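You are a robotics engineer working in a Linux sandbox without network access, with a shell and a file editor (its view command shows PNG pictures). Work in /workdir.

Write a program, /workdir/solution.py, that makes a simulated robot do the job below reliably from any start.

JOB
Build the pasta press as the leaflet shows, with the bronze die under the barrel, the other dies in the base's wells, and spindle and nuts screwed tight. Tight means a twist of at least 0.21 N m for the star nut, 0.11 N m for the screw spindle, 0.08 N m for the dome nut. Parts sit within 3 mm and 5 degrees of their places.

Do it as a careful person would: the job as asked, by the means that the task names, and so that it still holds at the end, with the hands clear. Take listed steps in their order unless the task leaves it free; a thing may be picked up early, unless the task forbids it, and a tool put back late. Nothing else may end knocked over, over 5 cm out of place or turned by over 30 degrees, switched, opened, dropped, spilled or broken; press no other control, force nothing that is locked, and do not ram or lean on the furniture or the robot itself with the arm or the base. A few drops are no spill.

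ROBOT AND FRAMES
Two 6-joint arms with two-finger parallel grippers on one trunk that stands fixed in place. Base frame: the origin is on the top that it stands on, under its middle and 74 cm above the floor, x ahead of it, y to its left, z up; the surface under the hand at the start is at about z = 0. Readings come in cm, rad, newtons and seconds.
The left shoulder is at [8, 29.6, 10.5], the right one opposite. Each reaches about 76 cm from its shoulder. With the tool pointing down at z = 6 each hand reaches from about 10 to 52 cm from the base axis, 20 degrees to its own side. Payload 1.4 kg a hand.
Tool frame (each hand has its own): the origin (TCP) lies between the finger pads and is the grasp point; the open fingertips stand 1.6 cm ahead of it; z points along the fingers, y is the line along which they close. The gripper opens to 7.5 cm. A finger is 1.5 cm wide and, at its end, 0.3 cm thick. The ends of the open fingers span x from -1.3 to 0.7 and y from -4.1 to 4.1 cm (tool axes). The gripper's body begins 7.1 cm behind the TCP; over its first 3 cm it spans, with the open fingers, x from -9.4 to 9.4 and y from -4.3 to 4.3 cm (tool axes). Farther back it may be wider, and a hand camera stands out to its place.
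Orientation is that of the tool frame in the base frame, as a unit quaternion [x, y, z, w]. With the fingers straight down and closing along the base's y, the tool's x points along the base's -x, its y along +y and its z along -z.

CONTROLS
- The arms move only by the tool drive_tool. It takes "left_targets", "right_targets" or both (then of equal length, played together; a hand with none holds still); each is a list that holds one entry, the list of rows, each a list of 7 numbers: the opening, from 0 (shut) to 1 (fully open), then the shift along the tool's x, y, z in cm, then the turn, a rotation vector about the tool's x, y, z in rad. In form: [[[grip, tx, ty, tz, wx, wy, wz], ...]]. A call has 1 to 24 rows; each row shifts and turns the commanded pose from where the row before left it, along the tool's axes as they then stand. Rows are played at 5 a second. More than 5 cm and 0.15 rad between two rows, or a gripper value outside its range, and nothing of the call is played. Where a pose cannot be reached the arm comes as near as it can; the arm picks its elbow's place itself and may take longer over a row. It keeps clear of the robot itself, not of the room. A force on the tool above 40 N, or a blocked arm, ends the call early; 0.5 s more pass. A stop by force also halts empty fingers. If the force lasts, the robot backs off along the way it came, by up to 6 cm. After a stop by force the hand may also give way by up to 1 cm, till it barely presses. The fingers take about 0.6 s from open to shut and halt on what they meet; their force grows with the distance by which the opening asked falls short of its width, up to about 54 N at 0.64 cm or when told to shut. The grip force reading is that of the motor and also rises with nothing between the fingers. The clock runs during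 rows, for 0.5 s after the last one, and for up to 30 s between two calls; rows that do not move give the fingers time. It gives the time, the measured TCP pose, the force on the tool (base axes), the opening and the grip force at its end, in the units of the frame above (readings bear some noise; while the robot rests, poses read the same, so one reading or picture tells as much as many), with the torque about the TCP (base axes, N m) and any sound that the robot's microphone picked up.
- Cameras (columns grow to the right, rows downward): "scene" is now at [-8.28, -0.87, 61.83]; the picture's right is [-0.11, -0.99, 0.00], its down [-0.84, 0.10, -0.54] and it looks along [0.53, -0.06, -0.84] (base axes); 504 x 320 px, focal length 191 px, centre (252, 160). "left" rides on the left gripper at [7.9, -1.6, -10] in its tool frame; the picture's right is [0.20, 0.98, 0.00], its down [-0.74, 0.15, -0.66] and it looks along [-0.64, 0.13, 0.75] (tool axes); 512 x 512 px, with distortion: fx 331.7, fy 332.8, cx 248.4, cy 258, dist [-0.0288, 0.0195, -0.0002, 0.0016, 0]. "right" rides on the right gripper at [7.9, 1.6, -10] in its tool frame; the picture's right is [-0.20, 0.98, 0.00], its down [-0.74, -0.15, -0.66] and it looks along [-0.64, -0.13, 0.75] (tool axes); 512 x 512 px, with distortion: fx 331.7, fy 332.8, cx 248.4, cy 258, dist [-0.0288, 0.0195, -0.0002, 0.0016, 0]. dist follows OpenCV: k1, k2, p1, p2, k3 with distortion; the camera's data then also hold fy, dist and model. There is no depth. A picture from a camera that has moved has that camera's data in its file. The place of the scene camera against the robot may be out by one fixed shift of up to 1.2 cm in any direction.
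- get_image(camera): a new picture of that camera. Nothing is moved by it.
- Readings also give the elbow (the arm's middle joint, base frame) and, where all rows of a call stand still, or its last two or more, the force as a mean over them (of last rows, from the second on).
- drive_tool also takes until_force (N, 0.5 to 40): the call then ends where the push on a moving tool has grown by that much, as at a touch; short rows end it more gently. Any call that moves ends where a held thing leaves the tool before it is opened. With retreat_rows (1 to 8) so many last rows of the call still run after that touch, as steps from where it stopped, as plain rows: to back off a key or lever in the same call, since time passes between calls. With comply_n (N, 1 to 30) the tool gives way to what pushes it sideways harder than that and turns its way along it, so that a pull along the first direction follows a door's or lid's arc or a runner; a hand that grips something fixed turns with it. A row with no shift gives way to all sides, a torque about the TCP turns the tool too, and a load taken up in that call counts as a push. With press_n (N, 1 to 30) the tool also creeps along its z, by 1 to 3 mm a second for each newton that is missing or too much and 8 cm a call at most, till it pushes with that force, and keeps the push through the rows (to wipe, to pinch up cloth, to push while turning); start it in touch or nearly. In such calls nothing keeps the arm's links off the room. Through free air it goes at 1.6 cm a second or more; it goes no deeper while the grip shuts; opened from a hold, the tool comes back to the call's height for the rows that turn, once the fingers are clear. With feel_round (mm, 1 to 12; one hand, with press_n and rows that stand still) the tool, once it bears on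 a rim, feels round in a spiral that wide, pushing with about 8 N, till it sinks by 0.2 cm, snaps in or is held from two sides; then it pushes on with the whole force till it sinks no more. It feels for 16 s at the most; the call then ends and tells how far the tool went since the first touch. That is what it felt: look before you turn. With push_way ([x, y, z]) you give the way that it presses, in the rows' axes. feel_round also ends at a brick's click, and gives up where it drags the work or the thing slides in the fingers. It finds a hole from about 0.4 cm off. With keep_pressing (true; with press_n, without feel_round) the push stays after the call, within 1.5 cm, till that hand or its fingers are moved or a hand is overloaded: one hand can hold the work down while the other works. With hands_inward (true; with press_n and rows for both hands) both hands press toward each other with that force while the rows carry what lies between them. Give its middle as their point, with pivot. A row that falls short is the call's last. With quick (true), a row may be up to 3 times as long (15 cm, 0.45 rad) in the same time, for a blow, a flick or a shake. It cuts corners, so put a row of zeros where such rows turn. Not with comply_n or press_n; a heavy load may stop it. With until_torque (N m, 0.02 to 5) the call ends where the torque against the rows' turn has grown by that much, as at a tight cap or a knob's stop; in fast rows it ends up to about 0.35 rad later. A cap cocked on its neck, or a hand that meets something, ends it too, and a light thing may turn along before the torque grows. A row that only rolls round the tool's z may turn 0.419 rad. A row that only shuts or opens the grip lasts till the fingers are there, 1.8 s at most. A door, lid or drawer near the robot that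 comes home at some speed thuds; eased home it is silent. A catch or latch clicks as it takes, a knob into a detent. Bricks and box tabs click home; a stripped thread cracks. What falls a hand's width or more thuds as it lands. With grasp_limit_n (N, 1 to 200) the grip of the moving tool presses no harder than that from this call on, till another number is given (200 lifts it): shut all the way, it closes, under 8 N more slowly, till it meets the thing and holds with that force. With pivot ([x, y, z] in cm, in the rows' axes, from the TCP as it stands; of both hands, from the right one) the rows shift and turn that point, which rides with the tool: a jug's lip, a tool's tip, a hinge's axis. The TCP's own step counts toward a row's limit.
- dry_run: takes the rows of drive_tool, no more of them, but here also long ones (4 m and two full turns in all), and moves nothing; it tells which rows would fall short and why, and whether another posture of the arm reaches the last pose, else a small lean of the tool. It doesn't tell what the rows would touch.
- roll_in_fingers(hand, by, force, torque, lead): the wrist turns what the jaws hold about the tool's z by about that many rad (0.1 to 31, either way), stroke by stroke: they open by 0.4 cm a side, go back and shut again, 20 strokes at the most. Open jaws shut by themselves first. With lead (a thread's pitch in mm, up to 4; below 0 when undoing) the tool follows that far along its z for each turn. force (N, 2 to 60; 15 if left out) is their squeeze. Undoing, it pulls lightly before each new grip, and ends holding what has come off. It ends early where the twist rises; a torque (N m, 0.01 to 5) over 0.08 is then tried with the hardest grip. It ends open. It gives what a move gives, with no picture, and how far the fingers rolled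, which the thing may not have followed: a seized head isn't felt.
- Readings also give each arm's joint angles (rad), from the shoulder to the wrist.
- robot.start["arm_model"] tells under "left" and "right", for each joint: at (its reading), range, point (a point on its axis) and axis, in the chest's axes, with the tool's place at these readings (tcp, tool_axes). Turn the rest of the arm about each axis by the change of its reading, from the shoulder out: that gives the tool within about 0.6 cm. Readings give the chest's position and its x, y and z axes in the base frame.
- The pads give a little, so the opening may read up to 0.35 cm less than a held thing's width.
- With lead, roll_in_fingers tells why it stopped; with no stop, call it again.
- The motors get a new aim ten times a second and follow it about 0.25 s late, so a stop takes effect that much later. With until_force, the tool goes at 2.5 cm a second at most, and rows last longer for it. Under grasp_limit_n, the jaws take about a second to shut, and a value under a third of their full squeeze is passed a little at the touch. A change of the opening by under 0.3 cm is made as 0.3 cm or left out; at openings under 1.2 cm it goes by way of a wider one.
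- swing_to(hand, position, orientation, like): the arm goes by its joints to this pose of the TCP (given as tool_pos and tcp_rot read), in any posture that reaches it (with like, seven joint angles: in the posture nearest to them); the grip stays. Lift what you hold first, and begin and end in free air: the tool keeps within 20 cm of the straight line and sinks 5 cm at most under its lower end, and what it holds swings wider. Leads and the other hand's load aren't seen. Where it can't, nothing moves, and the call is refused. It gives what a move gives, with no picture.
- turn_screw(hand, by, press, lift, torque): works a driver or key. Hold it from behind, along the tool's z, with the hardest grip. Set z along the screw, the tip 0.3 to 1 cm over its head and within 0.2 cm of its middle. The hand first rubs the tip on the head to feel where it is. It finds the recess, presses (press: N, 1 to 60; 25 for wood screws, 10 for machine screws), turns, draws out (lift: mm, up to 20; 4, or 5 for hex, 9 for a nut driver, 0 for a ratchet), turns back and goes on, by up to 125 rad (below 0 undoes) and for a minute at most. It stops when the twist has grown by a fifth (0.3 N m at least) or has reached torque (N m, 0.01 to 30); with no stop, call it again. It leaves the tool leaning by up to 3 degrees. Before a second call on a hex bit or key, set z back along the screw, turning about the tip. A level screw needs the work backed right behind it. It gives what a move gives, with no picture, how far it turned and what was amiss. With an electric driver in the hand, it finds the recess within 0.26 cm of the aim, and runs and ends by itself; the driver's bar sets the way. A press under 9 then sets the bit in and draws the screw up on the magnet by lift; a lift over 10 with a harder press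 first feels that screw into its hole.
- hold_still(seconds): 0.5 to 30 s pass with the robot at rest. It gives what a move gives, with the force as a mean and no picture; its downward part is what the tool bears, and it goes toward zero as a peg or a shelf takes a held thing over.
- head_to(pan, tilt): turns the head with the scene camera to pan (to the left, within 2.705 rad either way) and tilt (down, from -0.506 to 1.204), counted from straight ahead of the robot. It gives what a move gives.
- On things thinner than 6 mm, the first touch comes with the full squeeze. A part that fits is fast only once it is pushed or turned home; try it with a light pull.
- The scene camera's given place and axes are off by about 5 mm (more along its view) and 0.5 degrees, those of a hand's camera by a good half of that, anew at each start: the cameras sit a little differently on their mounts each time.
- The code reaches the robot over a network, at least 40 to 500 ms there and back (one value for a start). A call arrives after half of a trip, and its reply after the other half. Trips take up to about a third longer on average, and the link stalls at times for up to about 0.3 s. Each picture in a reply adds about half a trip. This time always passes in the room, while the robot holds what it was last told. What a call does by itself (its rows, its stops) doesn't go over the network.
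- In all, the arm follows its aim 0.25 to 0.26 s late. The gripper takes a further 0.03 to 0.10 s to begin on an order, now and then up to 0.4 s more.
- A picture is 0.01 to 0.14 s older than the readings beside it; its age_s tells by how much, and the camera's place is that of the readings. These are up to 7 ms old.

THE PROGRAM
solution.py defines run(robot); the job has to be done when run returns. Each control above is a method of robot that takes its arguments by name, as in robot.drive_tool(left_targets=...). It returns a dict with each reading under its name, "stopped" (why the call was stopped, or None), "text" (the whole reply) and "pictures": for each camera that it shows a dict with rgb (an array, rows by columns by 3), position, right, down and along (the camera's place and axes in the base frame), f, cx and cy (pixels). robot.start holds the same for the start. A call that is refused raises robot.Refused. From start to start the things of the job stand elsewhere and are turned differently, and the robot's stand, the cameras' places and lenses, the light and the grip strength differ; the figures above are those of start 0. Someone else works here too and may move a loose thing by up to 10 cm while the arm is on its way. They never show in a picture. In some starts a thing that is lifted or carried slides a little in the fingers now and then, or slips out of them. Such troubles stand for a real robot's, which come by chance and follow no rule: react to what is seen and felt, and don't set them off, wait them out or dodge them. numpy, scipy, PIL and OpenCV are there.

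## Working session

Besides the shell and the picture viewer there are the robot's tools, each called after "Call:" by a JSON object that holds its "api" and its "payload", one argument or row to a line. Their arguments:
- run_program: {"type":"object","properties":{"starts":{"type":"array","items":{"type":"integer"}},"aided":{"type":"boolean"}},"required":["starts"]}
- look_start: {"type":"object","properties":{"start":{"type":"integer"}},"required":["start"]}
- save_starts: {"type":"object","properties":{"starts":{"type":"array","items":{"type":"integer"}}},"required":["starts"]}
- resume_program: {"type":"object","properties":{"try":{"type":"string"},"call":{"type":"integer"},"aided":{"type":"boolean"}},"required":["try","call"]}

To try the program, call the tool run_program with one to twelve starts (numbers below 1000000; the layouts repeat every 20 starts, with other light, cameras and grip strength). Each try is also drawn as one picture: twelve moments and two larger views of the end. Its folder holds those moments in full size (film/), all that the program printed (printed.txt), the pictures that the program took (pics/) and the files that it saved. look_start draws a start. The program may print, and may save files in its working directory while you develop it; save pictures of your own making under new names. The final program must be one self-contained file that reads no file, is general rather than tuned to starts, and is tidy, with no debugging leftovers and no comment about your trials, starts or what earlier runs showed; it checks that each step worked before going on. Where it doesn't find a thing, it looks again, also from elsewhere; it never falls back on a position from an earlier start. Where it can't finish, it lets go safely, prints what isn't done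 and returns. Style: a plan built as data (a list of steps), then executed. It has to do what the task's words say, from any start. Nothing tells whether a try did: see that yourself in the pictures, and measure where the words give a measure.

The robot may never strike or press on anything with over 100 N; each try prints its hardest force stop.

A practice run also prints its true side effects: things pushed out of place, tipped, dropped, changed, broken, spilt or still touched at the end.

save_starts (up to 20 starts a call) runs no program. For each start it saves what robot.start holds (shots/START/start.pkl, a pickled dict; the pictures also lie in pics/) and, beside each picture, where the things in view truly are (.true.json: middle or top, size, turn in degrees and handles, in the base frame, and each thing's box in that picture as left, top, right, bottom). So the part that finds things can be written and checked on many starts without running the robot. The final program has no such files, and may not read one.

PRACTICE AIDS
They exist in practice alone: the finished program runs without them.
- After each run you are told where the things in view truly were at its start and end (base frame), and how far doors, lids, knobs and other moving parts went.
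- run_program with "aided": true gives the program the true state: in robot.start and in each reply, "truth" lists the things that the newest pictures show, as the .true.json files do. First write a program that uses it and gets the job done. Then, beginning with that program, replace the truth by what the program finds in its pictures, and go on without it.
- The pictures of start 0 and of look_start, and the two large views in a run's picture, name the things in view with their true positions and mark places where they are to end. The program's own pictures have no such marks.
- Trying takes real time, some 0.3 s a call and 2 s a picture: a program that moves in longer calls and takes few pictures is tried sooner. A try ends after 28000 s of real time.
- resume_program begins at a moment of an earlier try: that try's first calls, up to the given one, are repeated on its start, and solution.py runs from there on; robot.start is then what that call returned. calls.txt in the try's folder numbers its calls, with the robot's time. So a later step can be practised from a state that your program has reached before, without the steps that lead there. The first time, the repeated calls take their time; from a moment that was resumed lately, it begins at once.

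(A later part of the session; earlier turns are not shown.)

```bash
cd /workdir && cat tmp/w/ev31.txt | cut -c1-600 && grep -v "approach\|travel\|option\|sight\|look" runs/031_start162/log.txt | cut -c1-170 | tail -150
```

```text
0 sim 1650 (gripped 206) calls 806 pics 205 cpu 63 ['5:  4.8', 'r114', 'r114', 'r114', 'r108'] {} [np.float64(0.38), np.float64(0.38), np.float64(0.32), np.float64(0.52)]
2 sim 1675 (gripped 204) calls 821 pics 211 cpu 65 ['5:  5.1', 'l108', '14: staged 1.8', 'l114', 'l114', 'l108'] {} [np.float64(0.38), np.float64(0.37), np.float64(0.33), np.float64(0.52)]
3 sim 1621 (gripped 202) calls 806 pics 208 cpu 64 ['5:  4.9', 'l108', 'l108', 'l114', 'l108'] {} [np.float64(0.36), np.float64(0.32), np.float64(0.37), np.float64(0.52)]
6 sim 1678 (gripped 200) calls 827 pics 216 cpu 69 ['s', '5:  5.0', 'r120', '14: staged 4.1', 'l114', 'l120', '17: staged 0.1', 'l108'] {} [np.float64(0.38), np.float64(0.35), np.float64(0.33), np.float64(0.34)]
8 sim 1755 (gripped 202) calls 864 pics 220 cpu 86 ['s', 's', 's', 's', 's', 's', 's', '0: no watcher', '3: staged 0.3', '5:  4.9', '10: staged 2.1', 'l108', 'l108', 'l108', 'l102'] {} [np.float64(0.37), np.float64(0.4), np.float64(0.37), np.float64(0.35)]
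10 sim 1705 (gripped 200) calls 840 pics 215 cpu 60 ['3: staged 0.3', '5:  5.3', 'l108', 'l120', 'l108', '16: staged 0.0', 'l108'] {} [np.float64(0.36), np.float64(0.37), np.float64(0.33), np.float64(0.36)]
11 sim 1618 (gripped 203) calls 802 pics 206 cpu 61 ['5:  4.9', 'r108', 'r120', 'r114', 'r108'] {} [np.float64(0.36), np.float64(0.38), np.float64(0.32), np.float64(0.52)]
13 sim 1710 (gripped 203) calls 845 pics 218 cpu 70 ['s', 's', '3: staged 0.3', '5:  5.0', 'l108', '14: staged 1.6', 'l114', 'l114', 'l108'] {} [np.float64(0.37), np.float64(0.35), np.float64(0.32), np.float64(0.52)]
15 sim 1697 (gripped 205) calls 828 pics 215 cpu 85 ['3: staged 0.4', '5:  4.9', 'l108', '14: staged 0.9', 'l114', 'l114', 'l114'] {} [np.float64(0.37), np.float64(0.39), np.float64(0.35), np.float64(0.52)]
16 sim 1673 (gripped 200) calls 825 pics 211 cpu 131 ['3: staged 0.4', '5:  4.9', 'l108', 'l120', 'l108', 'l108'] {} [np.float64(0.36), np.float64(0.37), np.float64(0.32), np.float64(0.35)]
18 sim 1930 (gripped 204) calls 922 pics 244 cpu 126 ['s', 's', 's', 's', 's', 's', 's', 's', 's', 's', 's', 's', '5:  4.9', 'l108', '14: the star nut is missing', 's', 's', 's', 's', 's', 's', 's', 's', 's', 's', 's', 's', '14: the star nut is missing', 's', 's', 's', 's', 's', '14: staged 1.0', 'l108', 'l114', 'l102'] {} [np.float64(0.37), np.float64(0.4), np.float64(0.36), np.float64(0.53)]
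19 sim 1648 (gripped 203) calls 815 pics 210 cpu 156 ['3: staged 0.5', '5:  5.0', 'r120', 'l120', 'l114', 'l108'] {} [np.float64(0.35), np.float64(0.32), np.float64(0.38), np.float64(0.52)]
1 sim 870 (gripped 0) calls 365 pics 123 cpu 139 ['0: the left arm the held thing left the tool', '2: the left arm the held thing left the tool', '3: staged 0.6', '4: the left arm the held thing left the tool', 's', 's', 's', 's', 's', 's', 's', 's', 's', 's', 's', 's', '4: the die plate is missing', 's', 's', 's', 's', 's', 's', 's', 's', 's', 's', 's', 's', '4: the die plate is missing', 's', 's', 's', 's', 's', 's', 's', 's', 's', 's', 's', 's', '4: the die plate is missing', 's', 's', 's', 's', 's', 's', 's', 's', 's', 's', 's', 's', '4: the die plate is missing', 's', 's', 's', 's', 's', 
4 sim 910 (gripped 0) calls 475 pics 157 cpu 161 ['0: the left arm the held thing left the tool', '2: the left arm the held thing left the tool', '3: staged 0.4', '4: the left arm the held thing left the tool', '5:  5.3', '6: the left arm the held thing left the tool', '8: the left arm the held thing left the tool', '10: the right arm the held thing left the tool', '11: the left arm the held thing left the tool', '12: no hand can bring the washer to its place', '12: no hand can bring the washer to its place', '12: no hand can bring the washer to its place', '12: no hand can bring the washer to
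12 sim 1018 (gripped 0) calls 516 pics 172 cpu 127 ['s', 's', 's', 's', 's', 's', 's', 's', 's', '0: the right arm the held thing left the tool', '2: the left arm the held thing left the tool', '2: staged 0.5', '3: staged 0.4', '3: no free way for the left arm', '3: staged 0.8', '4: the left arm the held thing left the tool', '5:  5.0', '6: the left arm the held thing left the tool', '8: the left arm the held thing left the tool', '10: the left arm the held thing left the tool', '11: the left arm the held thing left the tool', '12: no hand can bring the washer to its place', '12: no hand can b
5 sim 1275 (gripped 88) calls 622 pics 193 cpu 159 ['0: the white die is not where it should be', '2: the rack is not where it should be', '4: the die plate is not where it should be', '5:  5.2', '5: the base is not where it should be', '5:  5.0', '7: the piston is not where it should be', '9: the base is not where it should be', '10: the crosshead is not where it should be', '13: the star nut is not where it should be', 'r120', 'l114', '15: the base is not where it should be', '15: the left arm cannot reach that far', '15: the left arm cannot reach that far', '15: the left arm cannot reach th
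7 sim 1867 (gripped 205) calls 901 pics 238 cpu 142 ['0: the white die is not where it should be', '0: no watcher', '2: the short pillar is not where it should be', 's', '4: the die plate is not where it should be', '5:  4.9', '5: the base is not where it should be', '5:  5.3', '7: the piston is not where it should be', '9: the base is not where it should be', '10: the crosshead is not where it should be', '13: the star nut is not where it should be', 'l108', 'l108', '15: the spindle is not where it should be', 's', 's', '15:  4.2', 'l108', '17: the dome nut is not where it should be', 'l96'] 
14 sim 1816 (gripped 203) calls 879 pics 237 cpu 135 ['0: the white die is not where it should be', '2: the short pillar is not where it should be', 's', '4: the die plate is not where it should be', '5:  4.9', '5: the base is not where it should be', '5:  5.3', '7: the piston is not where it should be', '9: the base is not where it should be', '10: the crosshead is not where it should be', '13: the star nut is not where it should be', 'r120', 'l120', '15: the spindle is not where it should be', 'l108', '17: the dome nut is not where it should be', 'r114'] {(2, 'left', 'spindle'): -0.4, (5, 'l
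 319  799.1     truth washer [40.9 34.6  1.8] -> [40.6 35.   1.8] tilt 0
 319  799.1     truth washer [40.6 29.1  1.8] -> [40.  29.5  1.8] tilt 0
 327  822.0    slack spindle 0.66 271 0.59 291 False
 327  822.0    slack spindle 0.66 271 0.68 272 False
 333  834.1    slack spindle 0.69 276 0.69 277 False
 333  834.1    slack spindle 0.69 276 0.69 277 False
 333  834.1 miss [-0.2 1.3 -4.3 mm 0.4 0.7 -0.0 deg] sd [0.3 0.3 0.2 mm 0.2 0.2 0.9 deg]
 338  844.7    slack spindle 0.71 276 0.70 280 False
 338  844.7    slack spindle 0.71 276 0.72 277 False
 338  844.7 miss [0.5 1.7 -1.2 mm 0.1 0.1 0.1 deg] sd [0.3 0.2 0.2 mm 0.2 0.2 0.9 deg]
 342  852.8    slack spindle 0.71 277 0.71 280 False
 342  852.8    slack spindle 0.71 277 0.72 278 False
 342  852.8 miss [-0.3 0.6 0.3 mm 0.0 0.2 -0.3 deg] sd [0.2 0.2 0.2 mm 0.1 0.1 0.8 deg]
 343  857.7 in 0.03
 345  857.7    slack spindle 0.72 232 0.71 232 False
 345  857.7    slack spindle 0.72 232 0.75 233 False
 345  857.7 seen [-1.0 -0.1 0.2 mm -0.3 0.8 -0.2 deg]
 347  864.3 down [-1.2 -1.5 0.3 mm -0.7 -0.3 -0.2 deg]
 351  869.0    slack spindle 0.67 305 0.67 305 False
 351  869.0    slack spindle 0.67 305 0.67 305 False
 351  869.0 started [0.02 1.07 0.  ]
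 351  869.0 stroke left 60.00 120.27
 359  899.9    turned 0 False 118.43 1.05 0.12
 362  907.0    turned 1 False 118.15 0.99 0.06
 365  914.2    turned 2 False 118.21 0.94 0.07
 368  922.0    turned 3 False 118.29 0.88 0.07
 371  929.4    turned 4 False 119.40 0.82 0.10
 374  937.1    turned 5 False 118.20 0.76 0.09
 378  946.1    turned 6 False 117.90 0.71 0.07
 381  953.7    turned 7 False 118.18 0.65 0.07
 384  961.5    turned 8 False 117.93 0.59 0.08
 387  969.2    turned 9 False 118.27 0.53 0.05
 390  976.4    turned 10 False 118.12 0.48 0.08
 393  984.4    turned 11 False 118.20 0.42 0.04
 397  993.3    turned 12 False 118.12 0.36 0.10
 400 1000.5    turned 13 False 118.26 0.31 0.13
 403 1008.3    turned 14 False 118.46 0.25 0.05
 406 1016.0    turned 15 False 118.22 0.19 0.10
 409 1024.0    turned 16 False 120.07 0.13 0.12
 412 1033.6    turned 17 False 119.76 0.07 0.10
 416 1044.9    turned 18 False 119.47 0.02 0.12
 419 1055.2    turned 19 False 119.88 -0.04 0.09
 422 1065.3    turned 20 False 119.69 -0.10 0.07
 425 1075.4    turned 21 False 119.31 -0.16 0.22
 428 1081.6 STOPPED stopped in row 4 (left hand): the torque grew by the amount asked; the commanded pose is now the measured one
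 428 1081.6    turned 22 True 12.15 -0.22 -0.31
 429 1082.7    more -0.71 0.07 0.09
 430 1083.8    more 0.17 0.29 0.09
 431 1084.9    more 1.46 0.45 0.09
 435 1090.4 check [0.01 0.   0.  ] -0.22
 435 1090.4 SAVED 16 real 3374 cpu 178
 435 1090.4 STEP 16 wheel
 435 1090.4 grasp right 0.41 47 False
 437 1096.2    slack wheel 0.48 180 0.50 179 False
 440 1100.0    slack wheel 0.60 228 0.60 228 False
 444 1109.5 gripped 2.45 off [-1.4 -0.1 0.5 mm -0.2 -0.3 0.0 deg]
 452 1133.5    slack wheel 0.71 331 0.70 331 False
 452 1133.5    slack wheel 0.71 331 0.71 329 False
 457 1144.4    slack wheel 0.70 328 0.70 328 False
 457 1144.4    slack wheel 0.70 328 0.70 329 False
 457 1144.4 miss [-2.7 0.1 -3.1 mm -0.2 0.7 0.1 deg] sd [0.3 0.3 0.2 mm 0.2 0.2 0.9 deg]
 461 1152.3    slack wheel 0.71 329 0.72 329 False
 461 1152.3    slack wheel 0.71 329 0.71 330 False
 461 1152.3 miss [-1.1 -0.3 -0.8 mm 0.0 0.1 -0.1 deg] sd [0.2 0.2 0.2 mm 0.1 0.1 0.9 deg]
 464 1157.5    slack wheel 0.70 329 0.71 329 False
 464 1157.5    slack wheel 0.70 329 0.71 329 False
 464 1157.5 miss [-0.8 -0.0 -0.5 mm 0.2 0.3 -0.3 deg] sd [0.2 0.2 0.2 mm 0.1 0.1 0.9 deg]
 465 1162.3 in 0.10
 467 1162.3    slack wheel 0.71 327 0.71 327 False
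 467 1162.3    slack wheel 0.71 327 0.71 328 False
 467 1162.3 seen [-1.2 0.2 0.6 mm 0.3 0.3 -0.3 deg]
 469 1168.5 down [0.2 0.9 1.2 mm 0.4 -0.4 -0.3 deg]
 473 1172.2    slack wheel 0.72 368 0.72 368 False
 473 1172.2    slack wheel 0.72 368 0.72 368 False
 473 1172.2 check [0.04 0.08 0.  ]
 473 1172.2 TRUE wheel [ 0.   0.  23.3] tilt 0 wanted [ 0.08  0.02 23.2 ]
 473 1172.2 SAVED 17 real 3643 cpu 196
 473 1172.2 STEP 17 dome nut
 473 1172.2 grasp left 2.25 45 False
 477 1191.7    slack dome nut 0.74 88 0.74 88 False
 484 1205.2 gripped 2.45 off [2.1 -1.1 0.5 mm -0.1 0.3 -0.3 deg]
 495 1232.5 miss [1.2 0.7 -1.3 mm 0.4 0.1 0.0 deg] sd [0.3 0.2 0.2 mm 0.5 0.5 0.8 deg]
 498 1237.6 miss [1.5 0.6 -0.2 mm 0.0 0.1 -0.1 deg] sd [0.3 0.2 0.2 mm 0.4 0.4 0.8 deg]
 501 1242.6 miss [1.6 -0.6 -0.8 mm 0.2 -0.1 0.3 deg] sd [0.3 0.2 0.2 mm 0.4 0.3 0.8 deg]
 502 1246.8 in 0.50
 503 1252.0 wiggled 0.31
 505 1252.0 seen [-0.2 -1.2 2.6 mm -1.0 0.2 -0.1 deg]
 506 1256.0     truth wheel [30.5  7.7 24.9] -> [30.2  7.8 24.6] tilt 3
 506 1256.0 lifted -0.06
 507 1258.0 down [-0.9 1.4 0.9 mm -0.2 0.8 -0.6 deg]
 511 1262.9 started [0.01 0.86 0.  ]
 511 1262.9 stroke left 70.00 108.27
 519 1292.8    turned 0 False 107.31 0.83 0.13
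 522 1300.2    turned 1 False 106.40 0.80 0.10
 524 1305.0     truth wheel [30.2  7.8 24.6] -> [30.6  7.7 24.5] tilt 0
 525 1307.5    turned 2 False 106.16 0.77 0.09
 528 1314.9    turned 3 False 106.16 0.75 0.08
 531 1322.2    turned 4 False 106.29 0.72 0.06
 534 1329.3    turned 5 False 106.76 0.69 0.04
 538 1337.6    turned 6 False 108.15 0.66 0.13
 541 1344.9    turned 7 False 106.43 0.63 0.13
 544 1352.2    turned 8 False 106.29 0.60 0.06
 547 1359.5    turned 9 False 106.54 0.57 0.10
 550 1367.0    turned 10 False 106.13 0.54 0.06
 553 1374.4    turned 11 False 106.34 0.51 0.09
 557 1382.7    turned 12 False 106.49 0.48 0.07
 560 1390.4    turned 13 False 108.46 0.45 0.11
 563 1397.7    turned 14 False 106.51 0.42 0.09
 566 1405.0    turned 15 False 106.13 0.39 0.07
 569 1412.4    turned 16 False 106.37 0.36 0.09
 572 1419.2    turned 17 False 106.60 0.33 0.05
 576 1428.0    turned 18 False 106.18 0.30 0.08
 579 1435.5    turned 19 False 107.97 0.27 0.12
 582 1443.1    turned 20 False 107.39 0.24 0.10
 585 1450.6    turned 21 False 107.61 0.21 0.11
 588 1458.2 STOPPED stopped in row 9 (left hand): the torque grew by the amount asked; the commanded pose is now the measured one
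 588 1458.2    turned 22 True 101.49 0.18 0.06
 589 1459.3    more -1.96 0.35 0.09
 590 1460.5    more -1.48 0.94 0.09
 594 1466.0    slack base 0.54 388 0.55 385 False
 594 1466.0    slack dome nut 0.72 64 0.72 64 False
 594 1466.0 check [0.01 0.09 0.  ] 0.15
 594 1466.0 SAVED 18 real 5146 cpu 222
 601 1488.4    crack 2.29 1.71 0.31 2.48 []
 602 1489.6    crack 4.58 4.10 0.24 2.45 []
 603 1490.7    crack 6.88 6.56 0.19 2.45 []
 604 1491.8    crack 9.17 8.69 0.13 2.42 []
 605 1493.0    crack 11.46 11.07 0.10 2.38 []
 606 1494.1    crack 13.75 13.51 0.16 2.34 []
 607 1495.2    crack 16.04 15.34 0.24 2.31 []
 608 1496.3    crack 18.33 17.44 0.38 2.31 []
 609 1497.5    crack 20.63 19.20 0.65 2.31 []
 610 1498.6    crack 22.92 21.06 0.88 2.34 []
 611 1499.8    crack 25.21 23.19 0.87 2.34 []
 612 1501.0    crack 27.50 25.20 0.81 2.38 []
 613 1502.1    crack 29.79 27.35 0.79 2.42 []
 614 1503.2    crack 32.09 29.96 0.80 2.45 []
 615 1504.4    crack 34.38 32.38 0.68 2.45 []
 616 1505.5    crack 36.67 35.04 0.67 2.48 []
 617 1506.6    crack 38.96 37.12 0.57 2.48 []
 618 1507.7    crack 41.25 39.62 0.51 2.48 []
 619 1508.9    crack 43.54 42.09 0.48 2.48 []
 620 1510.0    crack 45.84 44.83 0.34 2.48 []
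 621 1511.1    crack 48.13 47.17 0.34 2.48 []
 622 1512.2    crack 50.42 50.20 0.22 2.45 []
 623 1513.4    crack 52.71 52.58 0.12 2.42 []
 624 1514.6    crack 55.00 54.85 0.05 2.42 []
 625 1515.8    crack 57.30 57.44 0.14 2.34 []
 626 1516.9    crack 59.59 59.47 0.19 2.31 []
 627 1518.0    crack 61.88 61.17 0.21 2.31 []
```

```bash
cd /workdir; grep -v "approach\|travel\|option\|sight\|look" runs/031_start177/log.txt | cut -c1-170 | awk '/STEP 17/{f=1} f' | head -120
```

```text
 351  802.9 STEP 17 dome nut
 351  802.9 grasp left 3.04 45 False
 363  832.9 gripped 2.31 off [-1.9 0.3 -0.2 mm -0.0 -0.1 0.1 deg]
 372  854.3 miss [1.1 0.1 -0.4 mm 0.5 -0.6 0.1 deg] sd [0.3 0.2 0.2 mm 0.4 0.4 0.8 deg]
 376  861.3 miss [-0.1 -0.1 -0.8 mm 0.2 -0.3 0.1 deg] sd [0.3 0.2 0.2 mm 0.4 0.3 0.8 deg]
 377  865.1 in 0.26
 379  865.1 seen [-0.1 -0.3 2.7 mm -0.8 -0.1 -0.0 deg]
 380  868.9 lifted 0.36
 385  873.5 miss [1.0 -0.3 0.6 mm -0.3 0.0 0.2 deg] sd [0.3 0.2 0.2 mm 0.3 0.4 0.9 deg]
 388  877.8 miss [0.3 0.6 -0.4 mm 0.2 -0.1 0.1 deg] sd [0.2 0.2 0.2 mm 0.3 0.3 0.9 deg]
 389  881.5 in 0.29
 391  881.5 seen [0.3 -0.5 2.7 mm -0.5 0.1 0.2 deg]
 392  885.4 lifted 0.54
 397  890.1 miss [1.0 0.5 0.8 mm -0.2 0.1 0.1 deg] sd [0.3 0.2 0.2 mm 0.3 0.4 1.0 deg]
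 400  894.6 miss [-0.1 0.1 0.1 mm -0.2 0.2 0.2 deg] sd [0.2 0.2 0.2 mm 0.3 0.3 1.0 deg]
 401  898.6 in 0.26
 403  898.6 seen [0.3 -1.0 2.7 mm -0.4 -0.0 0.2 deg]
 404  902.2 lifted 0.46
 409  907.0 miss [0.8 0.2 0.6 mm 0.2 -0.2 -0.1 deg] sd [0.3 0.2 0.2 mm 0.3 0.4 1.0 deg]
 410  911.0 in 0.48
 411  916.1 wiggled 0.30
 413  916.1 seen [-0.0 -0.5 2.7 mm -0.9 0.0 -0.3 deg]
 414  919.7 lifted 0.35
 419  924.1 miss [0.6 -0.2 0.7 mm -0.3 -0.2 0.0 deg] sd [0.3 0.2 0.2 mm 0.3 0.4 1.0 deg]
 420  927.9 in 0.25
 422  927.9 seen [-0.0 -0.6 2.7 mm -0.3 0.2 0.1 deg]
 423  931.5 lifted 0.26
 429  938.6 miss [0.8 0.5 0.1 mm -0.0 -0.1 0.0 deg] sd [0.3 0.2 0.2 mm 0.3 0.4 1.1 deg]
 430  942.3 in 0.49
 431  947.4 wiggled 0.29
 433  947.4 seen [-0.2 -0.7 2.8 mm -0.0 0.2 -0.3 deg]
 434  950.9 lifted 0.41
 440  958.2 miss [0.3 0.0 0.0 mm -0.1 0.3 0.4 deg] sd [0.3 0.2 0.2 mm 0.3 0.4 1.1 deg]
 441  962.0 in 0.50
 442  967.0 wiggled 0.30
 444  967.0 seen [-0.3 -0.2 2.8 mm -0.1 -0.1 -0.2 deg]
 445  970.2 lifted 0.40
 445  970.2 TROUBLE the dome nut does not go in
 445  970.2 SAVED 17 real 3259 cpu 185
 459 1005.6 miss [0.4 0.4 -0.2 mm 0.3 -0.2 0.0 deg] sd [0.3 0.2 0.2 mm 0.3 0.4 1.2 deg]
 460 1009.7 in 0.46
 461 1014.8 wiggled 0.28
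 463 1014.8 seen [-0.1 -0.5 2.6 mm -0.1 -0.2 -0.2 deg]
 464 1018.2 lifted 0.40
 469 1022.8 miss [0.6 -0.3 0.7 mm -0.0 0.0 0.0 deg] sd [0.3 0.2 0.2 mm 0.3 0.4 1.2 deg]
 470 1026.7 in 0.46
 471 1031.8 wiggled 0.27
 473 1031.8 seen [0.0 -0.6 2.6 mm -0.2 -0.0 -0.3 deg]
 474 1035.3 lifted 0.40
 480 1042.3 miss [0.8 -0.4 -0.1 mm -0.0 0.1 0.2 deg] sd [0.3 0.2 0.2 mm 0.3 0.4 1.2 deg]
 481 1046.0 in 0.49
 482 1051.0 wiggled 0.49
 484 1051.0 seen [0.5 -2.2 4.9 mm -1.0 0.6 0.2 deg]
 485 1054.8 lifted 0.73
 490 1059.4 miss [0.7 -0.0 0.7 mm -0.1 0.1 -0.0 deg] sd [0.3 0.2 0.2 mm 0.3 0.4 1.3 deg]
 491 1063.3 in 0.47
 492 1068.4 wiggled 0.20
 494 1068.4 seen [-0.1 -0.6 2.5 mm -0.2 0.1 0.1 deg]
 495 1072.0 lifted 0.49
 500 1076.8 miss [0.3 0.5 0.2 mm 0.0 -0.0 0.0 deg] sd [0.3 0.2 0.2 mm 0.3 0.4 1.3 deg]
 501 1080.5 in 0.25
 503 1080.5 seen [-0.0 -0.3 2.6 mm 0.4 0.0 0.1 deg]
 504 1084.2 lifted 0.36
 509 1088.7 miss [0.7 -0.2 0.6 mm 0.1 0.0 0.1 deg] sd [0.3 0.2 0.2 mm 0.3 0.4 1.3 deg]
 510 1092.6 in 0.49
 511 1097.7 wiggled 0.48
 513 1097.7 seen [1.5 -1.1 5.0 mm -0.9 0.5 0.1 deg]
 514 1101.2 lifted 0.80
 519 1105.7 miss [-0.4 -0.1 0.3 mm -0.0 0.2 0.2 deg] sd [0.3 0.2 0.2 mm 0.3 0.4 1.3 deg]
 520 1109.3 in 0.50
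 521 1114.4 wiggled 0.28
 523 1114.4 seen [-0.1 0.3 2.7 mm -0.2 -0.0 -0.3 deg]
 524 1118.0 lifted 0.45
 524 1118.0 TROUBLE the dome nut does not go in
 524 1118.0 SAVED 17 real 3988 cpu 229
 537 1151.4 grasp left 2.04 42 False
 539 1156.5    slack dome nut 0.71 90 0.71 90 False
 542 1160.1    slack dome nut 0.64 100 0.64 100 False
 544 1164.5 gripped 2.32 off [0.2 0.3 -0.3 mm -0.2 0.1 -0.0 deg]
 553 1185.3 miss [0.9 0.4 -1.0 mm 0.2 -0.7 0.2 deg] sd [0.3 0.2 0.2 mm 0.4 0.4 0.8 deg]
 554 1189.1 in 0.27
 556 1189.1 seen [-0.0 0.0 2.6 mm -0.1 0.1 0.1 deg]
 557 1192.8 lifted 0.47
 564 1202.3 miss [1.2 -0.3 -0.4 mm 0.1 0.0 0.1 deg] sd [0.3 0.2 0.2 mm 0.3 0.4 0.9 deg]
 567 1206.5 miss [0.1 0.1 -0.2 mm -0.1 0.1 0.0 deg] sd [0.3 0.2 0.2 mm 0.3 0.4 0.9 deg]
 568 1210.3 in 0.26
 570 1210.3 seen [-0.0 -0.3 2.6 mm 0.3 0.3 0.2 deg]
 571 1214.0 lifted 0.39
 577 1221.3 miss [1.1 -0.5 0.3 mm -0.1 0.1 0.3 deg] sd [0.3 0.2 0.2 mm 0.3 0.4 1.0 deg]
 581 1228.2 miss [-0.1 -0.0 0.1 mm 0.0 -0.1 0.1 deg] sd [0.3 0.2 0.2 mm 0.3 0.4 1.0 deg]
 582 1232.0 in 0.26
 584 1232.0 seen [0.0 -0.5 2.7 mm 0.2 0.3 0.3 deg]
 585 1235.7 lifted 0.40
 590 1240.6 miss [0.0 0.4 1.3 mm 0.1 0.0 -0.1 deg] sd [0.3 0.2 0.2 mm 0.3 0.4 1.0 deg]
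 591 1244.6 in 0.48
 592 1249.7 wiggled 0.27
 594 1249.7 seen [-0.3 -0.3 2.6 mm 0.1 0.4 0.2 deg]
 595 1253.5 lifted 0.35
 600 1258.3 miss [1.0 -0.2 -0.1 mm 0.0 -0.2 0.2 deg] sd [0.3 0.2 0.2 mm 0.3 0.4 1.0 deg]
 601 1262.4 in 0.25
 603 1262.4 seen [-0.1 -0.4 2.6 mm -0.2 0.3 0.3 deg]
 604 1266.1 lifted 0.50
 610 1273.3 miss [0.6 -0.1 0.4 mm -0.3 0.4 0.1 deg] sd [0.3 0.2 0.2 mm 0.3 0.4 1.1 deg]
 611 1277.2 in 0.49
 612 1282.2 wiggled 0.29
 614 1282.2 seen [-0.3 -0.9 2.4 mm 0.2 0.1 -0.1 deg]
 615 1285.8 lifted 0.37
 620 1290.6 miss [0.8 -0.1 0.2 mm 0.0 -0.3 0.2 deg] sd [0.3 0.2 0.2 mm 0.3 0.4 1.1 deg]
 621 1294.3 in 0.45
 622 1299.4 wiggled 0.24
 624 1299.4 seen [-0.3 -0.3 2.7 mm -0.2 0.1 0.2 deg]
 625 1303.1 lifted 0.43
 625 1303.1 TROUBLE the dome nut does not go in
 625 1303.1 SAVED 17 real 4802 cpu 286
 638 1336.6 grasp right 2.45 45 False
 646 1361.6    slack dome nut 0.75 96 0.76 96 False
 647 1363.8 STOPPED stopped in row 6 (right hand): the force on the tool passed its limit at 46 N (the readings are from after the stop) (hand on the robot's body); the c
 647 1363.8 TROUBLE the right arm stopped in row 6 (right hand): the force on the tool passed its limit at 46 N (the readings are from after the stop) (hand on the robot'
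 647 1363.8 SAVED 17 real 4943 cpu 298
```

```bash
cd /workdir && cat src/20_parts.py src/25_plan.py src/70_planner.py
```

```text
# ---------------------------------------------------------------- the parts

# The width between the fingers, their place on the thing, and the tool's azimuth in degrees.
Grip = namedtuple('Grip', 'width x y azimuth', defaults=(0.0, 0.0, 0.0))


@dataclass(frozen=True, eq=False)
class Kind:
    """A kind of thing. Its frame lies in the middle of its underside."""
    shape: tuple
    fold: int = 0       # how often it repeats in a full turn; 0 if it is round
    colour: str = ''
    grips: tuple = ()
    tips: float = 0.0   # height of the fingertips over its underside, when it is held
    tilts: tuple = ()   # of the tool, in degrees, the best first
    spare: tuple = ()   # grips that serve only to move it about the table
    lines: tuple = ()   # what shows of it, where its shape only keeps room for it
    stands: bool = True  # on the bare table

    @cached_property
    def core(self):
        """Points at which its colour is read."""
        if self.lines:
            return np.concatenate([np.linspace(a, b, 8)[1:-1] for a, b in np.linspace(SHEET[:2], SHEET[:1:-1], 7)[1:-1]])
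        s = self.shape[0]
        size = [0.75 * s.a, 0.75 * s.b, 0] if s.form == 'box' else (s.a + s.b) / 2 if s.b else 0.7 * s.a
        return ring(12) * size + [s.x, s.y, 0.3 * s.z0 + 0.7 * s.z1]

    @cached_property
    def skin(self):
        return skin(self.shape)

    @cached_property
    def height(self):
        return max(s.z1 for s in self.shape)

    @cached_property
    def size(self):
        return round(np.hypot(self.radius, self.height / 2))

    @cached_property
    def radius(self):
        return max(np.hypot(abs(s.x) + s.a, abs(s.y) + s.b) if s.form == 'box' else np.hypot(s.x, s.y) + s.a
                   for s in self.shape)


BOTH = (1, -1)
ROD = 6.2
WELL_X, WELL_Y = -7.4, 3.6
DIE = (tube(2.39, 0, 1.23), tube(2.25, 0.5, 1.38))
SHEET = ((0, 21, 0), (0, -21, 0), (15.2, -21, 25.8), (15.2, 21, 25.8))  # the corners of the leaning leaflet

# The square root of the light that a colour gives back, against that of the table.
TINTS = {'red': (0.77, 0.24, 0.17), 'brass': (0.7, 0.55, 0.22), 'bronze': (0.78, 0.5, 0.19), 'steel': (0.83, 0.75, 0.65),
         'white': (1.17, 1.18, 1.18), 'black': (0.27, 0.26, 0.26), 'wood': (0.84, 0.68, 0.49), 'paper': (1.0, 1.0, 1.0)}


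def ears(height):
    """The two rounded ends that go over the rods."""
    return tuple(solid for s in BOTH for solid in (tube(1.5, 0, height, y=s * ROD), mark(0.46, height, y=s * ROD)))


KINDS = {
    # The base's frame lies between its rods, with x toward its back.
    'base': Kind((box(7.62, 8.35, 0.35, 1.78, x=-3.0),)
                 + tuple(tube(0.39, 1.78, 21.4, y=s * ROD) for s in BOTH)
                 + tuple(tube(2.86, 1.78, 2.2, 2.48, WELL_X, s * WELL_Y) for s in BOTH), 1, 'red'),
    # The rack's frame lies in the middle of its row of pillars.
    'rack': Kind((box(5.7, 10.75, 0.05, 0.8, x=-3.5), tube(1.5, 0.8, 3.8, x=-6.5, y=-5.5),
                  box(1.75, 0.5, 0.8, 1.6, -6.2, 8.25), box(1.75, 0.5, 0.8, 1.6, -6.2, 2.75)), 1, 'wood'),
    'white die': Kind(DIE, 0, 'white', (Grip(4.8),), 0.4, (20, 30, 10, 40, 0)),
    'steel die': Kind(DIE, 0, 'steel', (Grip(4.8),), 0.4, (20, 30, 10, 40, 0)),
    'bronze die': Kind(DIE, 0, 'bronze', (Grip(4.8),), 0.6, (30, 40, 20, 45, 10, 0)),
    'short pillar': Kind((tube(1.0, 0, 5.5, 0.46),), 0, 'steel', (Grip(2.0),), 3.8, (62, 60, 58, 35, 20, 5)),
    'long pillar': Kind((tube(1.0, 0, 9.5, 0.46),), 0, 'steel', (Grip(2.0),), 5.2, (55, 60, 50, 40, 30)),
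    # The plate is pinched by the wall of its ring, so that the hand stays in front of the rods.
    'die plate': Kind((tube(3.56, 0, 1.38, 2.45), tube(2.5, 0, 0.85, 1.98))
                      + tuple(box(1.5, 1.6, 0, 1.38, y=s * 4.6) for s in BOTH) + ears(1.38),
                      2, 'red', tuple(Grip(1.56, -2.78 * np.sin(np.radians(a)), s * 2.78 * np.cos(np.radians(a)), s * a)
                                      for a in (40, 48) for s in BOTH), 0.25, (45, 40, 47, 30, 15, 0)),
    'barrel': Kind((tube(2.85, 0, 6.2, 2.53),), 0, 'brass', (Grip(5.7),), 3.2, (45, 50, 55, 35, 20)),
    'piston': Kind((tube(2.41, 0, 1.9), tube(0.9, 1.9, 4.97)), 0, 'white', (Grip(1.7),), 3.5, (30, 35, 25, 40)),
    'crosshead': Kind((box(1.5, ROD, 0, 1.6), tube(2.0, 0, 1.6), tube(1.48, 1.6, 2.1, 0.79)) + ears(1.6),
                      2, 'red', tuple(Grip(3.9, azimuth=a) for a in (90, 78, 102)), 0.35, (42, 47, 35, 20, 10, 0),
                      tuple(Grip(3.0, 0, y, 90) for y in (-3.5, 3.5, -5.2, 5.2))),
    'washer': Kind((tube(1.15, 0, 0.4, 0.46),), 0, 'brass', (Grip(2.4),), -0.35, (35, 40, 30, 45)),
    'star nut': Kind((tube(1.33, 0.69, 2.0, 0.43), tube(0.89, 0, 0.69))
                     + tuple(tube(0.56, 0.69, 2.0, x=x, y=y) for y, x, _ in 1.16 * ring(6)),
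                     6, 'black', (Grip(2.9, azimuth=30),), 0.55, (35, 40, 30, 45, 20, 10, 0)),
    'spindle': Kind((tube(1.6, 5.55, 8.4), tube(0.42, 0, 0.4), tube(0.58, 0.4, 5.55), tube(0.48, 8.4, 10.65),
                     tube(0.3, 10.65, 11.9)), 0, 'steel', (Grip(3.2),), 5.7, (50, 55, 45, 60), stands=False),
    'wheel': Kind((tube(4.5, 0, 0.95, 3.48, form='torus'), tube(1.2, 0, 2.4, 0.5)),
                  0, 'black', (Grip(2.4),), 1.1, (47, 44, 50, 35, 20, 10)),
    'dome nut': Kind((tube(1.26, 0, 1.1), tube(1.15, 1.1, 2.05, form='dome')),
                     0, 'brass', (Grip(2.5),), 0.25, (45, 42, 35, 20, 10)),
    'leaflet': Kind(tuple(box(8.5 - 0.95 * k, 21, 3.25 * k, 3.25 * (k + 1), x=8 + 0.95 * k) for k in range(8)), 1, 'paper',
                    lines=tuple(Solid('line', *p, *q) for p, q in zip(SHEET, SHEET[1:] + SHEET[:1]))),
}

ON_TABLE = ('leaflet', 'rack', 'base', 'die plate', 'crosshead', 'wheel', 'barrel', 'piston',
            'white die', 'steel die', 'bronze die', 'star nut', 'star nut', 'dome nut')
# What stands on the rack: kind and place.
RACK = (('long pillar', 0, 8.25, 0.8), ('short pillar', 0, 2.75, 0.8),
        ('long pillar', 0, -2.75, 0.8), ('short pillar', 0, -8.25, 0.8),
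        ('washer', -6.2, 8.25, 1.6), ('washer', -6.2, 2.75, 1.6), ('spindle', -6.5, -5.5, 0.8))

# The robot's own fixed parts: the camera's mast, which leans back, and the feet of the arms.
MAST = (tube(5, 0, 4), tube(2.8, 0, 10), tube(2.6, 10, 19, x=-1.6), tube(3.2, 19, 28, x=-4.5), tube(6, 28, 55, x=-8))
STAND = MAST[:4] + tuple(solid for s in BOTH for solid in (
    box(3.7, 10.1, 0, 0.6, 6, s * 30), box(3.7, 3.7, 0, 7, 6, s * 30), tube(4.8, 7, 14, x=6, y=s * 30)))
# The robot keeps the hands off the mast, and out of these boxes round an arm's foot, shoulder and upper arm.
GUARDS = (box(3.5, 10.1, 0, 6.5), box(3.1, 5.35, 6, 11, x=-0.3), box(3.3, 3.3, -3.3, 29))


# ---------------------------------------------------------------- the leaflet

@dataclass(frozen=True)
class Step:
    part: str
    onto: str           # the thing in whose frame the seat is given
    seat: tuple
    entry: float        # how far above its seat the part meets what guides it
    short: float = 0.0  # how far above its seat it is let go, or its thread takes
    pitch: float = 0.0  # of that thread
    tight: float = 0.0  # the twist that it is to have, N m

    @property
    def heights(self):
        """Heights above the seat at which the hand has to be free."""
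        return np.linspace(self.short, self.entry + 1.5, 2 + int(self.entry / 3))

    @property
    def end(self):
        """The height to which the part is lowered. It is pressed on, unless it is to drop the last bit."""
        return self.short - 0.25 if self.pitch or not self.short else self.short


PLAN = [
    Step('white die', 'base', (WELL_X, WELL_Y, 1.8), 0.4, short=0.25),
    Step('steel die', 'base', (WELL_X, -WELL_Y, 1.8), 0.4, short=0.25),
    Step('short pillar', 'base', (0, -ROD, 1.8), 19.8),
    Step('short pillar', 'base', (0, ROD, 1.8), 19.8),
    Step('die plate', 'base', (0, 0, 7.3), 14.3),
    Step('bronze die', 'die plate', (0, 0, 0.85), 0.55, short=0.2),
    Step('barrel', 'base', (0, 0, 8.7), 0.85, short=0.2),
    Step('piston', 'barrel', (0, 0, 0.85), 5.35, short=0.4),
    Step('long pillar', 'base', (0, -ROD, 8.7), 12.9),
    Step('long pillar', 'base', (0, ROD, 8.7), 12.9),
    Step('crosshead', 'base', (0, 0, 18.2), 3.4),
    Step('washer', 'base', (0, -ROD, 19.8), 1.8, short=0.6),
    Step('washer', 'base', (0, ROD, 19.8), 1.8, short=0.6),
    Step('star nut', 'base', (0, -ROD, 20.2), 1.4, short=0.7, pitch=0.125, tight=0.21),
    Step('star nut', 'base', (0, ROD, 20.2), 1.4, short=0.7, pitch=0.125, tight=0.21),
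    Step('spindle', 'crosshead', (0, 0, -3.35), 5.45, short=1.08, pitch=0.175, tight=0.11),
    Step('wheel', 'spindle', (0, 0, 8.4), 3.5),
    Step('dome nut', 'spindle', (0, 0, 10.8), 1.05, short=0.85, pitch=0.1, tight=0.08),
]


# ---------------------------------------------------------------- choosing grasps

# hold is the tool's pose in the thing's frame; turn is the thing's turn at the place where it goes,
# and swing is how far it can be screwed in from there.
Grasp = namedtuple('Grasp', 'cost arm tilt width hold turn swing')
# spot is the pose on the table by way of which the thing has to go, if any.
Plan = namedtuple('Plan', 'cost thing grasp spot')
# A stroke turns a thing clockwise, by size, from the turn start.
Stroke = namedtuple('Stroke', 'arm hold opening start size')
TURNING = 0.9  # the room beside a thing for each finger, as the hand swings back round it
RUN_UP, OVERRUN = 0.06, 0.04  # by which a hand may swing past the start and the end of a stroke
AWKWARD = 3.5  # the cost of a grasp above which a way round is sought
TURNS = np.radians(np.arange(0, 360, 10))
TABLE_TILTS = (30, 40, 47, 20, 10, 0, -10)  # for a thing that only moves about the table


def hold_for(kind, tilt, grip):
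    height = kind.tips + 0.65 * np.cos(np.radians(tilt)) + 0.68 * np.sin(np.radians(tilt))
    return aim((grip.x, grip.y, height), grip.azimuth, tilt) @ inv(PAD)


def lift_for(thing):
    """How far above its grasp a hand first comes to a thing."""
    return 2.0 if thing.root.name == 'base' else max(5.0, thing.kind.height - thing.kind.tips + 1.5)


def opening(grip, room):
    return min(FULL_WIDTH, grip.width + 2 * room)


class Planner:
    """Finds the arm and the grasp by which a thing gets from where it is to a place."""

    def __init__(self, world):
        self.world = world
        self.chosen, self.failed = [], []  # each grasp as its thing, arm and tilt
        self.shyness = 0.0                 # of the arms' roots; it grows with each failure

    def blame(self):
        """Makes the grasp that was chosen last, and its arm, less welcome for that thing."""
        self.failed += self.chosen

    def strain(self, arm, tool, heights, width, obstacles, limit=np.inf):
        """How awkward a tool pose is at these heights above it; infinite if it cannot be had."""
        readings = [arm.solve(shift(z=height) @ tool) for height in heights]
        least = min(leeway(q) for q in readings)
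        if least < 0.06:
            return np.inf
        cost = np.exp(-least / 0.1) + 0.25 * (readings[0][4] - np.pi / 2) ** 2 + 0.05 * readings[0][5] ** 2
        crowding = 0.0
        for q in readings:
            if cost + crowding >= limit:
                return np.inf
            body = arm.body(q, width, loaded=False)
            gaps = body.gaps(obstacles)
            if gaps.min() < 0.03 or body.elbow_room < 0.5:
                return np.inf
            guard = guard_room(arm.side, q, width, self.world.other(arm).rest, np.sign(readings[0] - readings[-1]))
            if guard < -0.3:
                return np.inf
            crowding = max(crowding, 1.2 * np.exp(-gaps[1:] / 0.45).sum() + 3 * np.exp((self.shyness - guard) / 0.45))
        return cost + crowding

    def best_turn(self, arm, place, hold, turns, heights, width, obstacles):
        """The least strain of a hold over some turns of a place about its own axis, and that turn."""
        best = (np.inf, 0.0)
        for turn in turns:
            tool = place @ upright(yaw=turn) @ hold
            best = min(best, (self.strain(arm, tool, heights, width, obstacles, best[0]), turn))
        return best

    def swing(self, arm, place, hold, heights, width, obstacles):
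        """The widest range of turns through which a hold can screw a thing: its start and its size."""
        turns = np.radians(np.arange(0, 360, 6))
        free = [self.strain(arm, place @ upright(yaw=turn) @ hold, heights, width, obstacles, 2.4) < 2.4
                for turn in turns]
        runs = [(np.roll(free, -k - 1)[::-1].tolist() + [False]).index(False) for k in range(len(turns))]
        return turns[np.argmax(runs)] - RUN_UP, (max(runs) - 1) * turns[1] - RUN_UP - OVERRUN

    def stroke(self, thing, place, heights, at_hand):
        """The best way to screw a thing that stands on its thread, if need be with the arm that is not at hand."""
        kind, obstacles, strokes = thing.kind, self.world.obstacles([thing]), []
        for arm in self.world.arms:
            for tilt in (40, 50, 60, 30, 70):
                hold = hold_for(kind, tilt, kind.grips[0])
                width = opening(kind.grips[0], TURNING)
                strokes.append(Stroke(arm, hold, width, *self.swing(arm, place, hold, heights, width, obstacles)))
        best = max(strokes, key=lambda stroke: min(stroke.size, 2.1) + 0.25 * (stroke.arm is at_hand))
        if best.size < 0.3:
            raise Trouble(f'no hand can turn the {thing.name}')
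        return best

    def direct(self, thing, source, place, heights, screwed=False):
        """The best grasp that takes a thing at source and lowers it to place from these heights, or None."""
        kind, obstacles = thing.kind, self.world.obstacles([thing])
        turns = TURNS[::len(TURNS) // kind.fold] if kind.fold else TURNS
        best, size = Grasp(np.inf, *[None] * 6), 0.0
        tilts, grips = (TABLE_TILTS, kind.grips + kind.spare) if place[2, 3] < 0.5 else (kind.tilts, kind.grips)
        off_table = shift(z=max(0.12 - kind.tips - source[2, 3], 0))
        for rank, tilt in enumerate(tilts):
            for arm in self.world.arms:
                for grip in grips:
                    hold = off_table @ hold_for(kind, tilt, grip)
                    cost = 0.12 * rank + 0.1 * abs(grip.y) * (grip in kind.spare)
                    cost += sum(0.3 + 0.3 * (failed[2] == tilt) for failed in self.failed if failed[:2] == (thing, arm))
                    if cost < best.cost:
                        strain, taken = self.best_turn(arm, source, hold, turns, (0, lift_for(thing)),
                                                       opening(grip, 0.8), obstacles)
                        cost += strain
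                    if cost >= best.cost:
                        continue
                    if screwed:
                        put, size = self.swing(arm, place, hold, heights, opening(grip, 0.4), obstacles)
                        cost += 1.5 / size if size > 0.6 else np.inf
                    else:
                        strain, put = self.best_turn(arm, place, hold, turns if kind.fold == 2 else TURNS, heights,
                                                     opening(grip, 0.4), obstacles)
                        cost += strain
                    if cost < best.cost:
                        best = Grasp(cost, arm, tilt, grip.width, upright(yaw=taken) @ hold, put - taken, size)
        return best if best.arm else None

    def free_spots(self, thing):
        """Places on the table, in front of and beside the press, with room round them; the best first."""
        base, obstacles = self.world.the('base').pose, self.world.obstacles([thing])
        spots = apply(base, [(x, y, 0) for x in range(-24, 5, 4) for y in range(-30, 31, 4)])
        room = obstacles.gaps(np.insert(spots + [0, 0, 0.5], 3, thing.kind.radius, 1)).min(0)
        worth = np.minimum(room, 7) - 0.3 * norm(spots - [24, 0, 0])
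        return [spots[k] for k in np.argsort(-worth) if room[k] > 1.5]

    def staged(self, thing, place, heights, screwed):
        """A plan that puts a thing down where another grasp can take it on to place."""
        best = Plan(np.inf, thing, None, None)
        for rank, spot in enumerate(self.free_spots(thing)[:14]):
            for yaw in TURNS[:18:3] if thing.kind.fold == 2 else [0.0]:
                stage = upright(*spot, yaw)
                second = self.direct(thing, stage, place, heights, screwed)
                first = second and second.cost < best.cost and self.direct(thing, thing.pose, stage, (0, 5))
                if first and first.cost + second.cost < best.cost:
                    best = Plan(first.cost + second.cost, thing, first, stage)
            if best.cost < 3 + 0.3 * rank:
                break
        return best

    def choose(self, step, things, place):
        """The best plan that brings one of these things to the place of a step."""
        if not things:
            raise Trouble(f'the {step.part} is missing')
        self.shyness = 0.4 * sum(failed[0] in things for failed in self.failed)
        grasps = [self.direct(thing, thing.pose, place, step.heights, step.pitch > 0) for thing in things]
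        plans = [Plan(grasp.cost if grasp else np.inf, thing, grasp, None) for thing, grasp in zip(things, grasps)]
        if min(plan.cost for plan in plans) > AWKWARD:
            plans += [self.staged(thing, place, step.heights, step.pitch > 0) for thing in things
                      if thing.kind.stands and thing.root.name != 'base']
        best = min(plans, key=lambda plan: plan.cost + (plan.spot is not None))
        if not best.grasp:
            raise Trouble(f'no hand can bring the {step.part} to its place')
        self.chosen = [(best.thing, best.grasp.arm, best.grasp.tilt)]
        return best

    def spot_for(self, grasp):
        """A pose on the table to which a hand can bring what it holds."""
        arm, thing, obstacles = grasp.arm, grasp.arm.load, self.world.obstacles()
        for spot in self.free_spots(thing):
            strain, turn = self.best_turn(arm, shift(*spot), inv(thing.relative), TURNS, (0.6, 3),
                                          opening(grasp, 0.4), obstacles)
            if strain < 2.4:
                return upright(*spot, turn)
        raise Trouble(f'no place to put the {thing.name} down')
```

```bash
cd /workdir && grep -v "option\|sight" runs/031_start177/log.txt | cut -c1-200 | awk '$1>=625' ; python3 tmp/g2.py 031_start177 636 648; cat tmp/g2.py tmp/t2.py
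```

```text
 625 1303.1 lifted 0.43
 625 1303.1 TROUBLE the dome nut does not go in
 625 1303.1 SAVED 17 real 4802 cpu 286
 628 1310.8    travel left [0.1 -0.6 -0.1 mm 0.1 0.8 0.4 deg]
 630 1318.2    travel right [-0.5 1.2 -1.5 mm -0.7 -0.4 -0.5 deg]
 631 1318.2    look scene rack 0.78 d0.3; base 0.82 d0.2; die plate 0.72 d0.2; crosshead 0.78 d0.2; wheel 0.93 d0.2; barrel 0.97 d0.3; piston 0.89 d0.3; white die 0.94 d0.3; steel die 0.96 d0.4; bronz
 633 1331.6    travel left [6.1 0.3 -1.3 mm -0.1 1.6 0.0 deg]
 634 1331.6    look left base 0.73 d0.3; leaflet 1.00 d0.3; dome nut 0.82 d1.3
 638 1336.6    look left base 0.87 d0.3; leaflet 1.00 d0.3; dome nut 0.80 d0.9
 638 1336.6 grasp right 2.45 45 False
 640 1351.0    travel left [-2.5 2.0 -0.0 mm -1.1 0.3 0.3 deg]
 642 1358.2    travel right [4.7 0.6 1.0 mm 0.2 1.1 -0.7 deg]
 643 1358.2    look right base 0.88 d2.7; leaflet 0.99 d2.7; dome nut 0.78 d5.5
 646 1361.6    slack dome nut 0.75 96 0.76 96 False
 646 1361.6    look right leaflet 1.00 d2.5; dome nut 0.75 d2.7
 647 1363.8 STOPPED stopped in row 6 (right hand): the force on the tool passed its limit at 46 N (the readings are from after the stop) (hand on the robot's body); the commanded pose is now the measu
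 647 1363.8 TROUBLE the right arm stopped in row 6 (right hand): the force on the tool passed its limit at 46 N (the readings are from after the stop) (hand on the robot's body); the commanded pose is
 647 1363.8 SAVED 17 real 4943 cpu 298
  STOP [12.99, -3.58, 6.0] []
from looks import *
def parts(side,q,width,oq):
    T=chain(side,q)[0]; near,root=(side,q) if side*T[1,3]<0 else (-side,oq); foot=shift(6,-30*near); sh=foot@upright(yaw=near*root[0])
    b=carry(T,np.vstack([np.insert(np.vstack(jaws(HULL_POINTS,width)),3,0,1),HAND_BALLS*[1,side,1,1]])); out=[]
    for f,g in zip((foot,sh,sh@pose(ry(root[1]),(2,0,10.5))),GUARDS):
        d=distance(g,apply(inv(f),b[:,:3]))-b[:,3]; k=d.argmin(); out.append(f'{d[k]:.2f} {apply(inv(f),b[k,:3]).round(1)}')
    return out
run,a,b=sys.argv[1],int(sys.argv[2]),int(sys.argv[3]); C=calls(run)
rd=lambda r,h:pose(Rotation.from_quat(r[h+'_tcp_rot']).as_matrix(),r[h+'_tool_pos']); cmd={h:rd(C[0][2],h) for h in SIDES}
for nm,kw,r,n in C[1:]:
    if nm=='swing_to': cmd[kw['hand']]=pose(Rotation.from_quat(kw['orientation']).as_matrix(),kw['position'])
    for h,o in permutations(SIDES):
        rows=kw.get(h+'_targets',[[]])[0]
        for i,row in enumerate(rows):
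            cmd[h]=cmd[h]@pose(Rotation.from_rotvec(row[4:]).as_matrix(),row[1:4]); q=joints_for(SIDES[h],cmd[h]); oq=joints_for(SIDES[o],rd(r,o))
            if a<=n<=b and guard_room(SIDES[h],q,r[h+'_grip_width'],oq)<.9: print(n,i+1,cmd[h][:3,3],r[h+'_grip_width'],parts(SIDES[h],q,r[h+'_grip_width'],oq),round(oq[0],2))
        if rows and (r['stopped'] or any('out of' in k for k in r)): cmd[h]=rd(r,h); a<=n<=b and print('  STOP',r[h+'_tool_pos'],[r[k] for k in r if 'out of' in k])
from looks import *
C=calls(sys.argv[1]); a,b=int(sys.argv[2]),int(sys.argv[3]); t=0
for nm,kw,r,n in C[1:]:
    dt=r.get('t',t)-t; t=r.get('t',t); rows=(kw.get('left_targets') or kw.get('right_targets') or [[]])[0]
    h='left' if 'left_targets' in kw else 'right'
    if a<=n<=b: print(n,nm,len(rows),rows and round(rows[-1][0],2),{k:v for k,v in kw.items() if 'targets' not in k},'sim %.1f real %.1f'%(dt,r['real']),r.get(h+'_grip_width'),r.get(h+'_grip_force'),r.get(h+'_force'),r.get(h+'_wrist_torque'))
```

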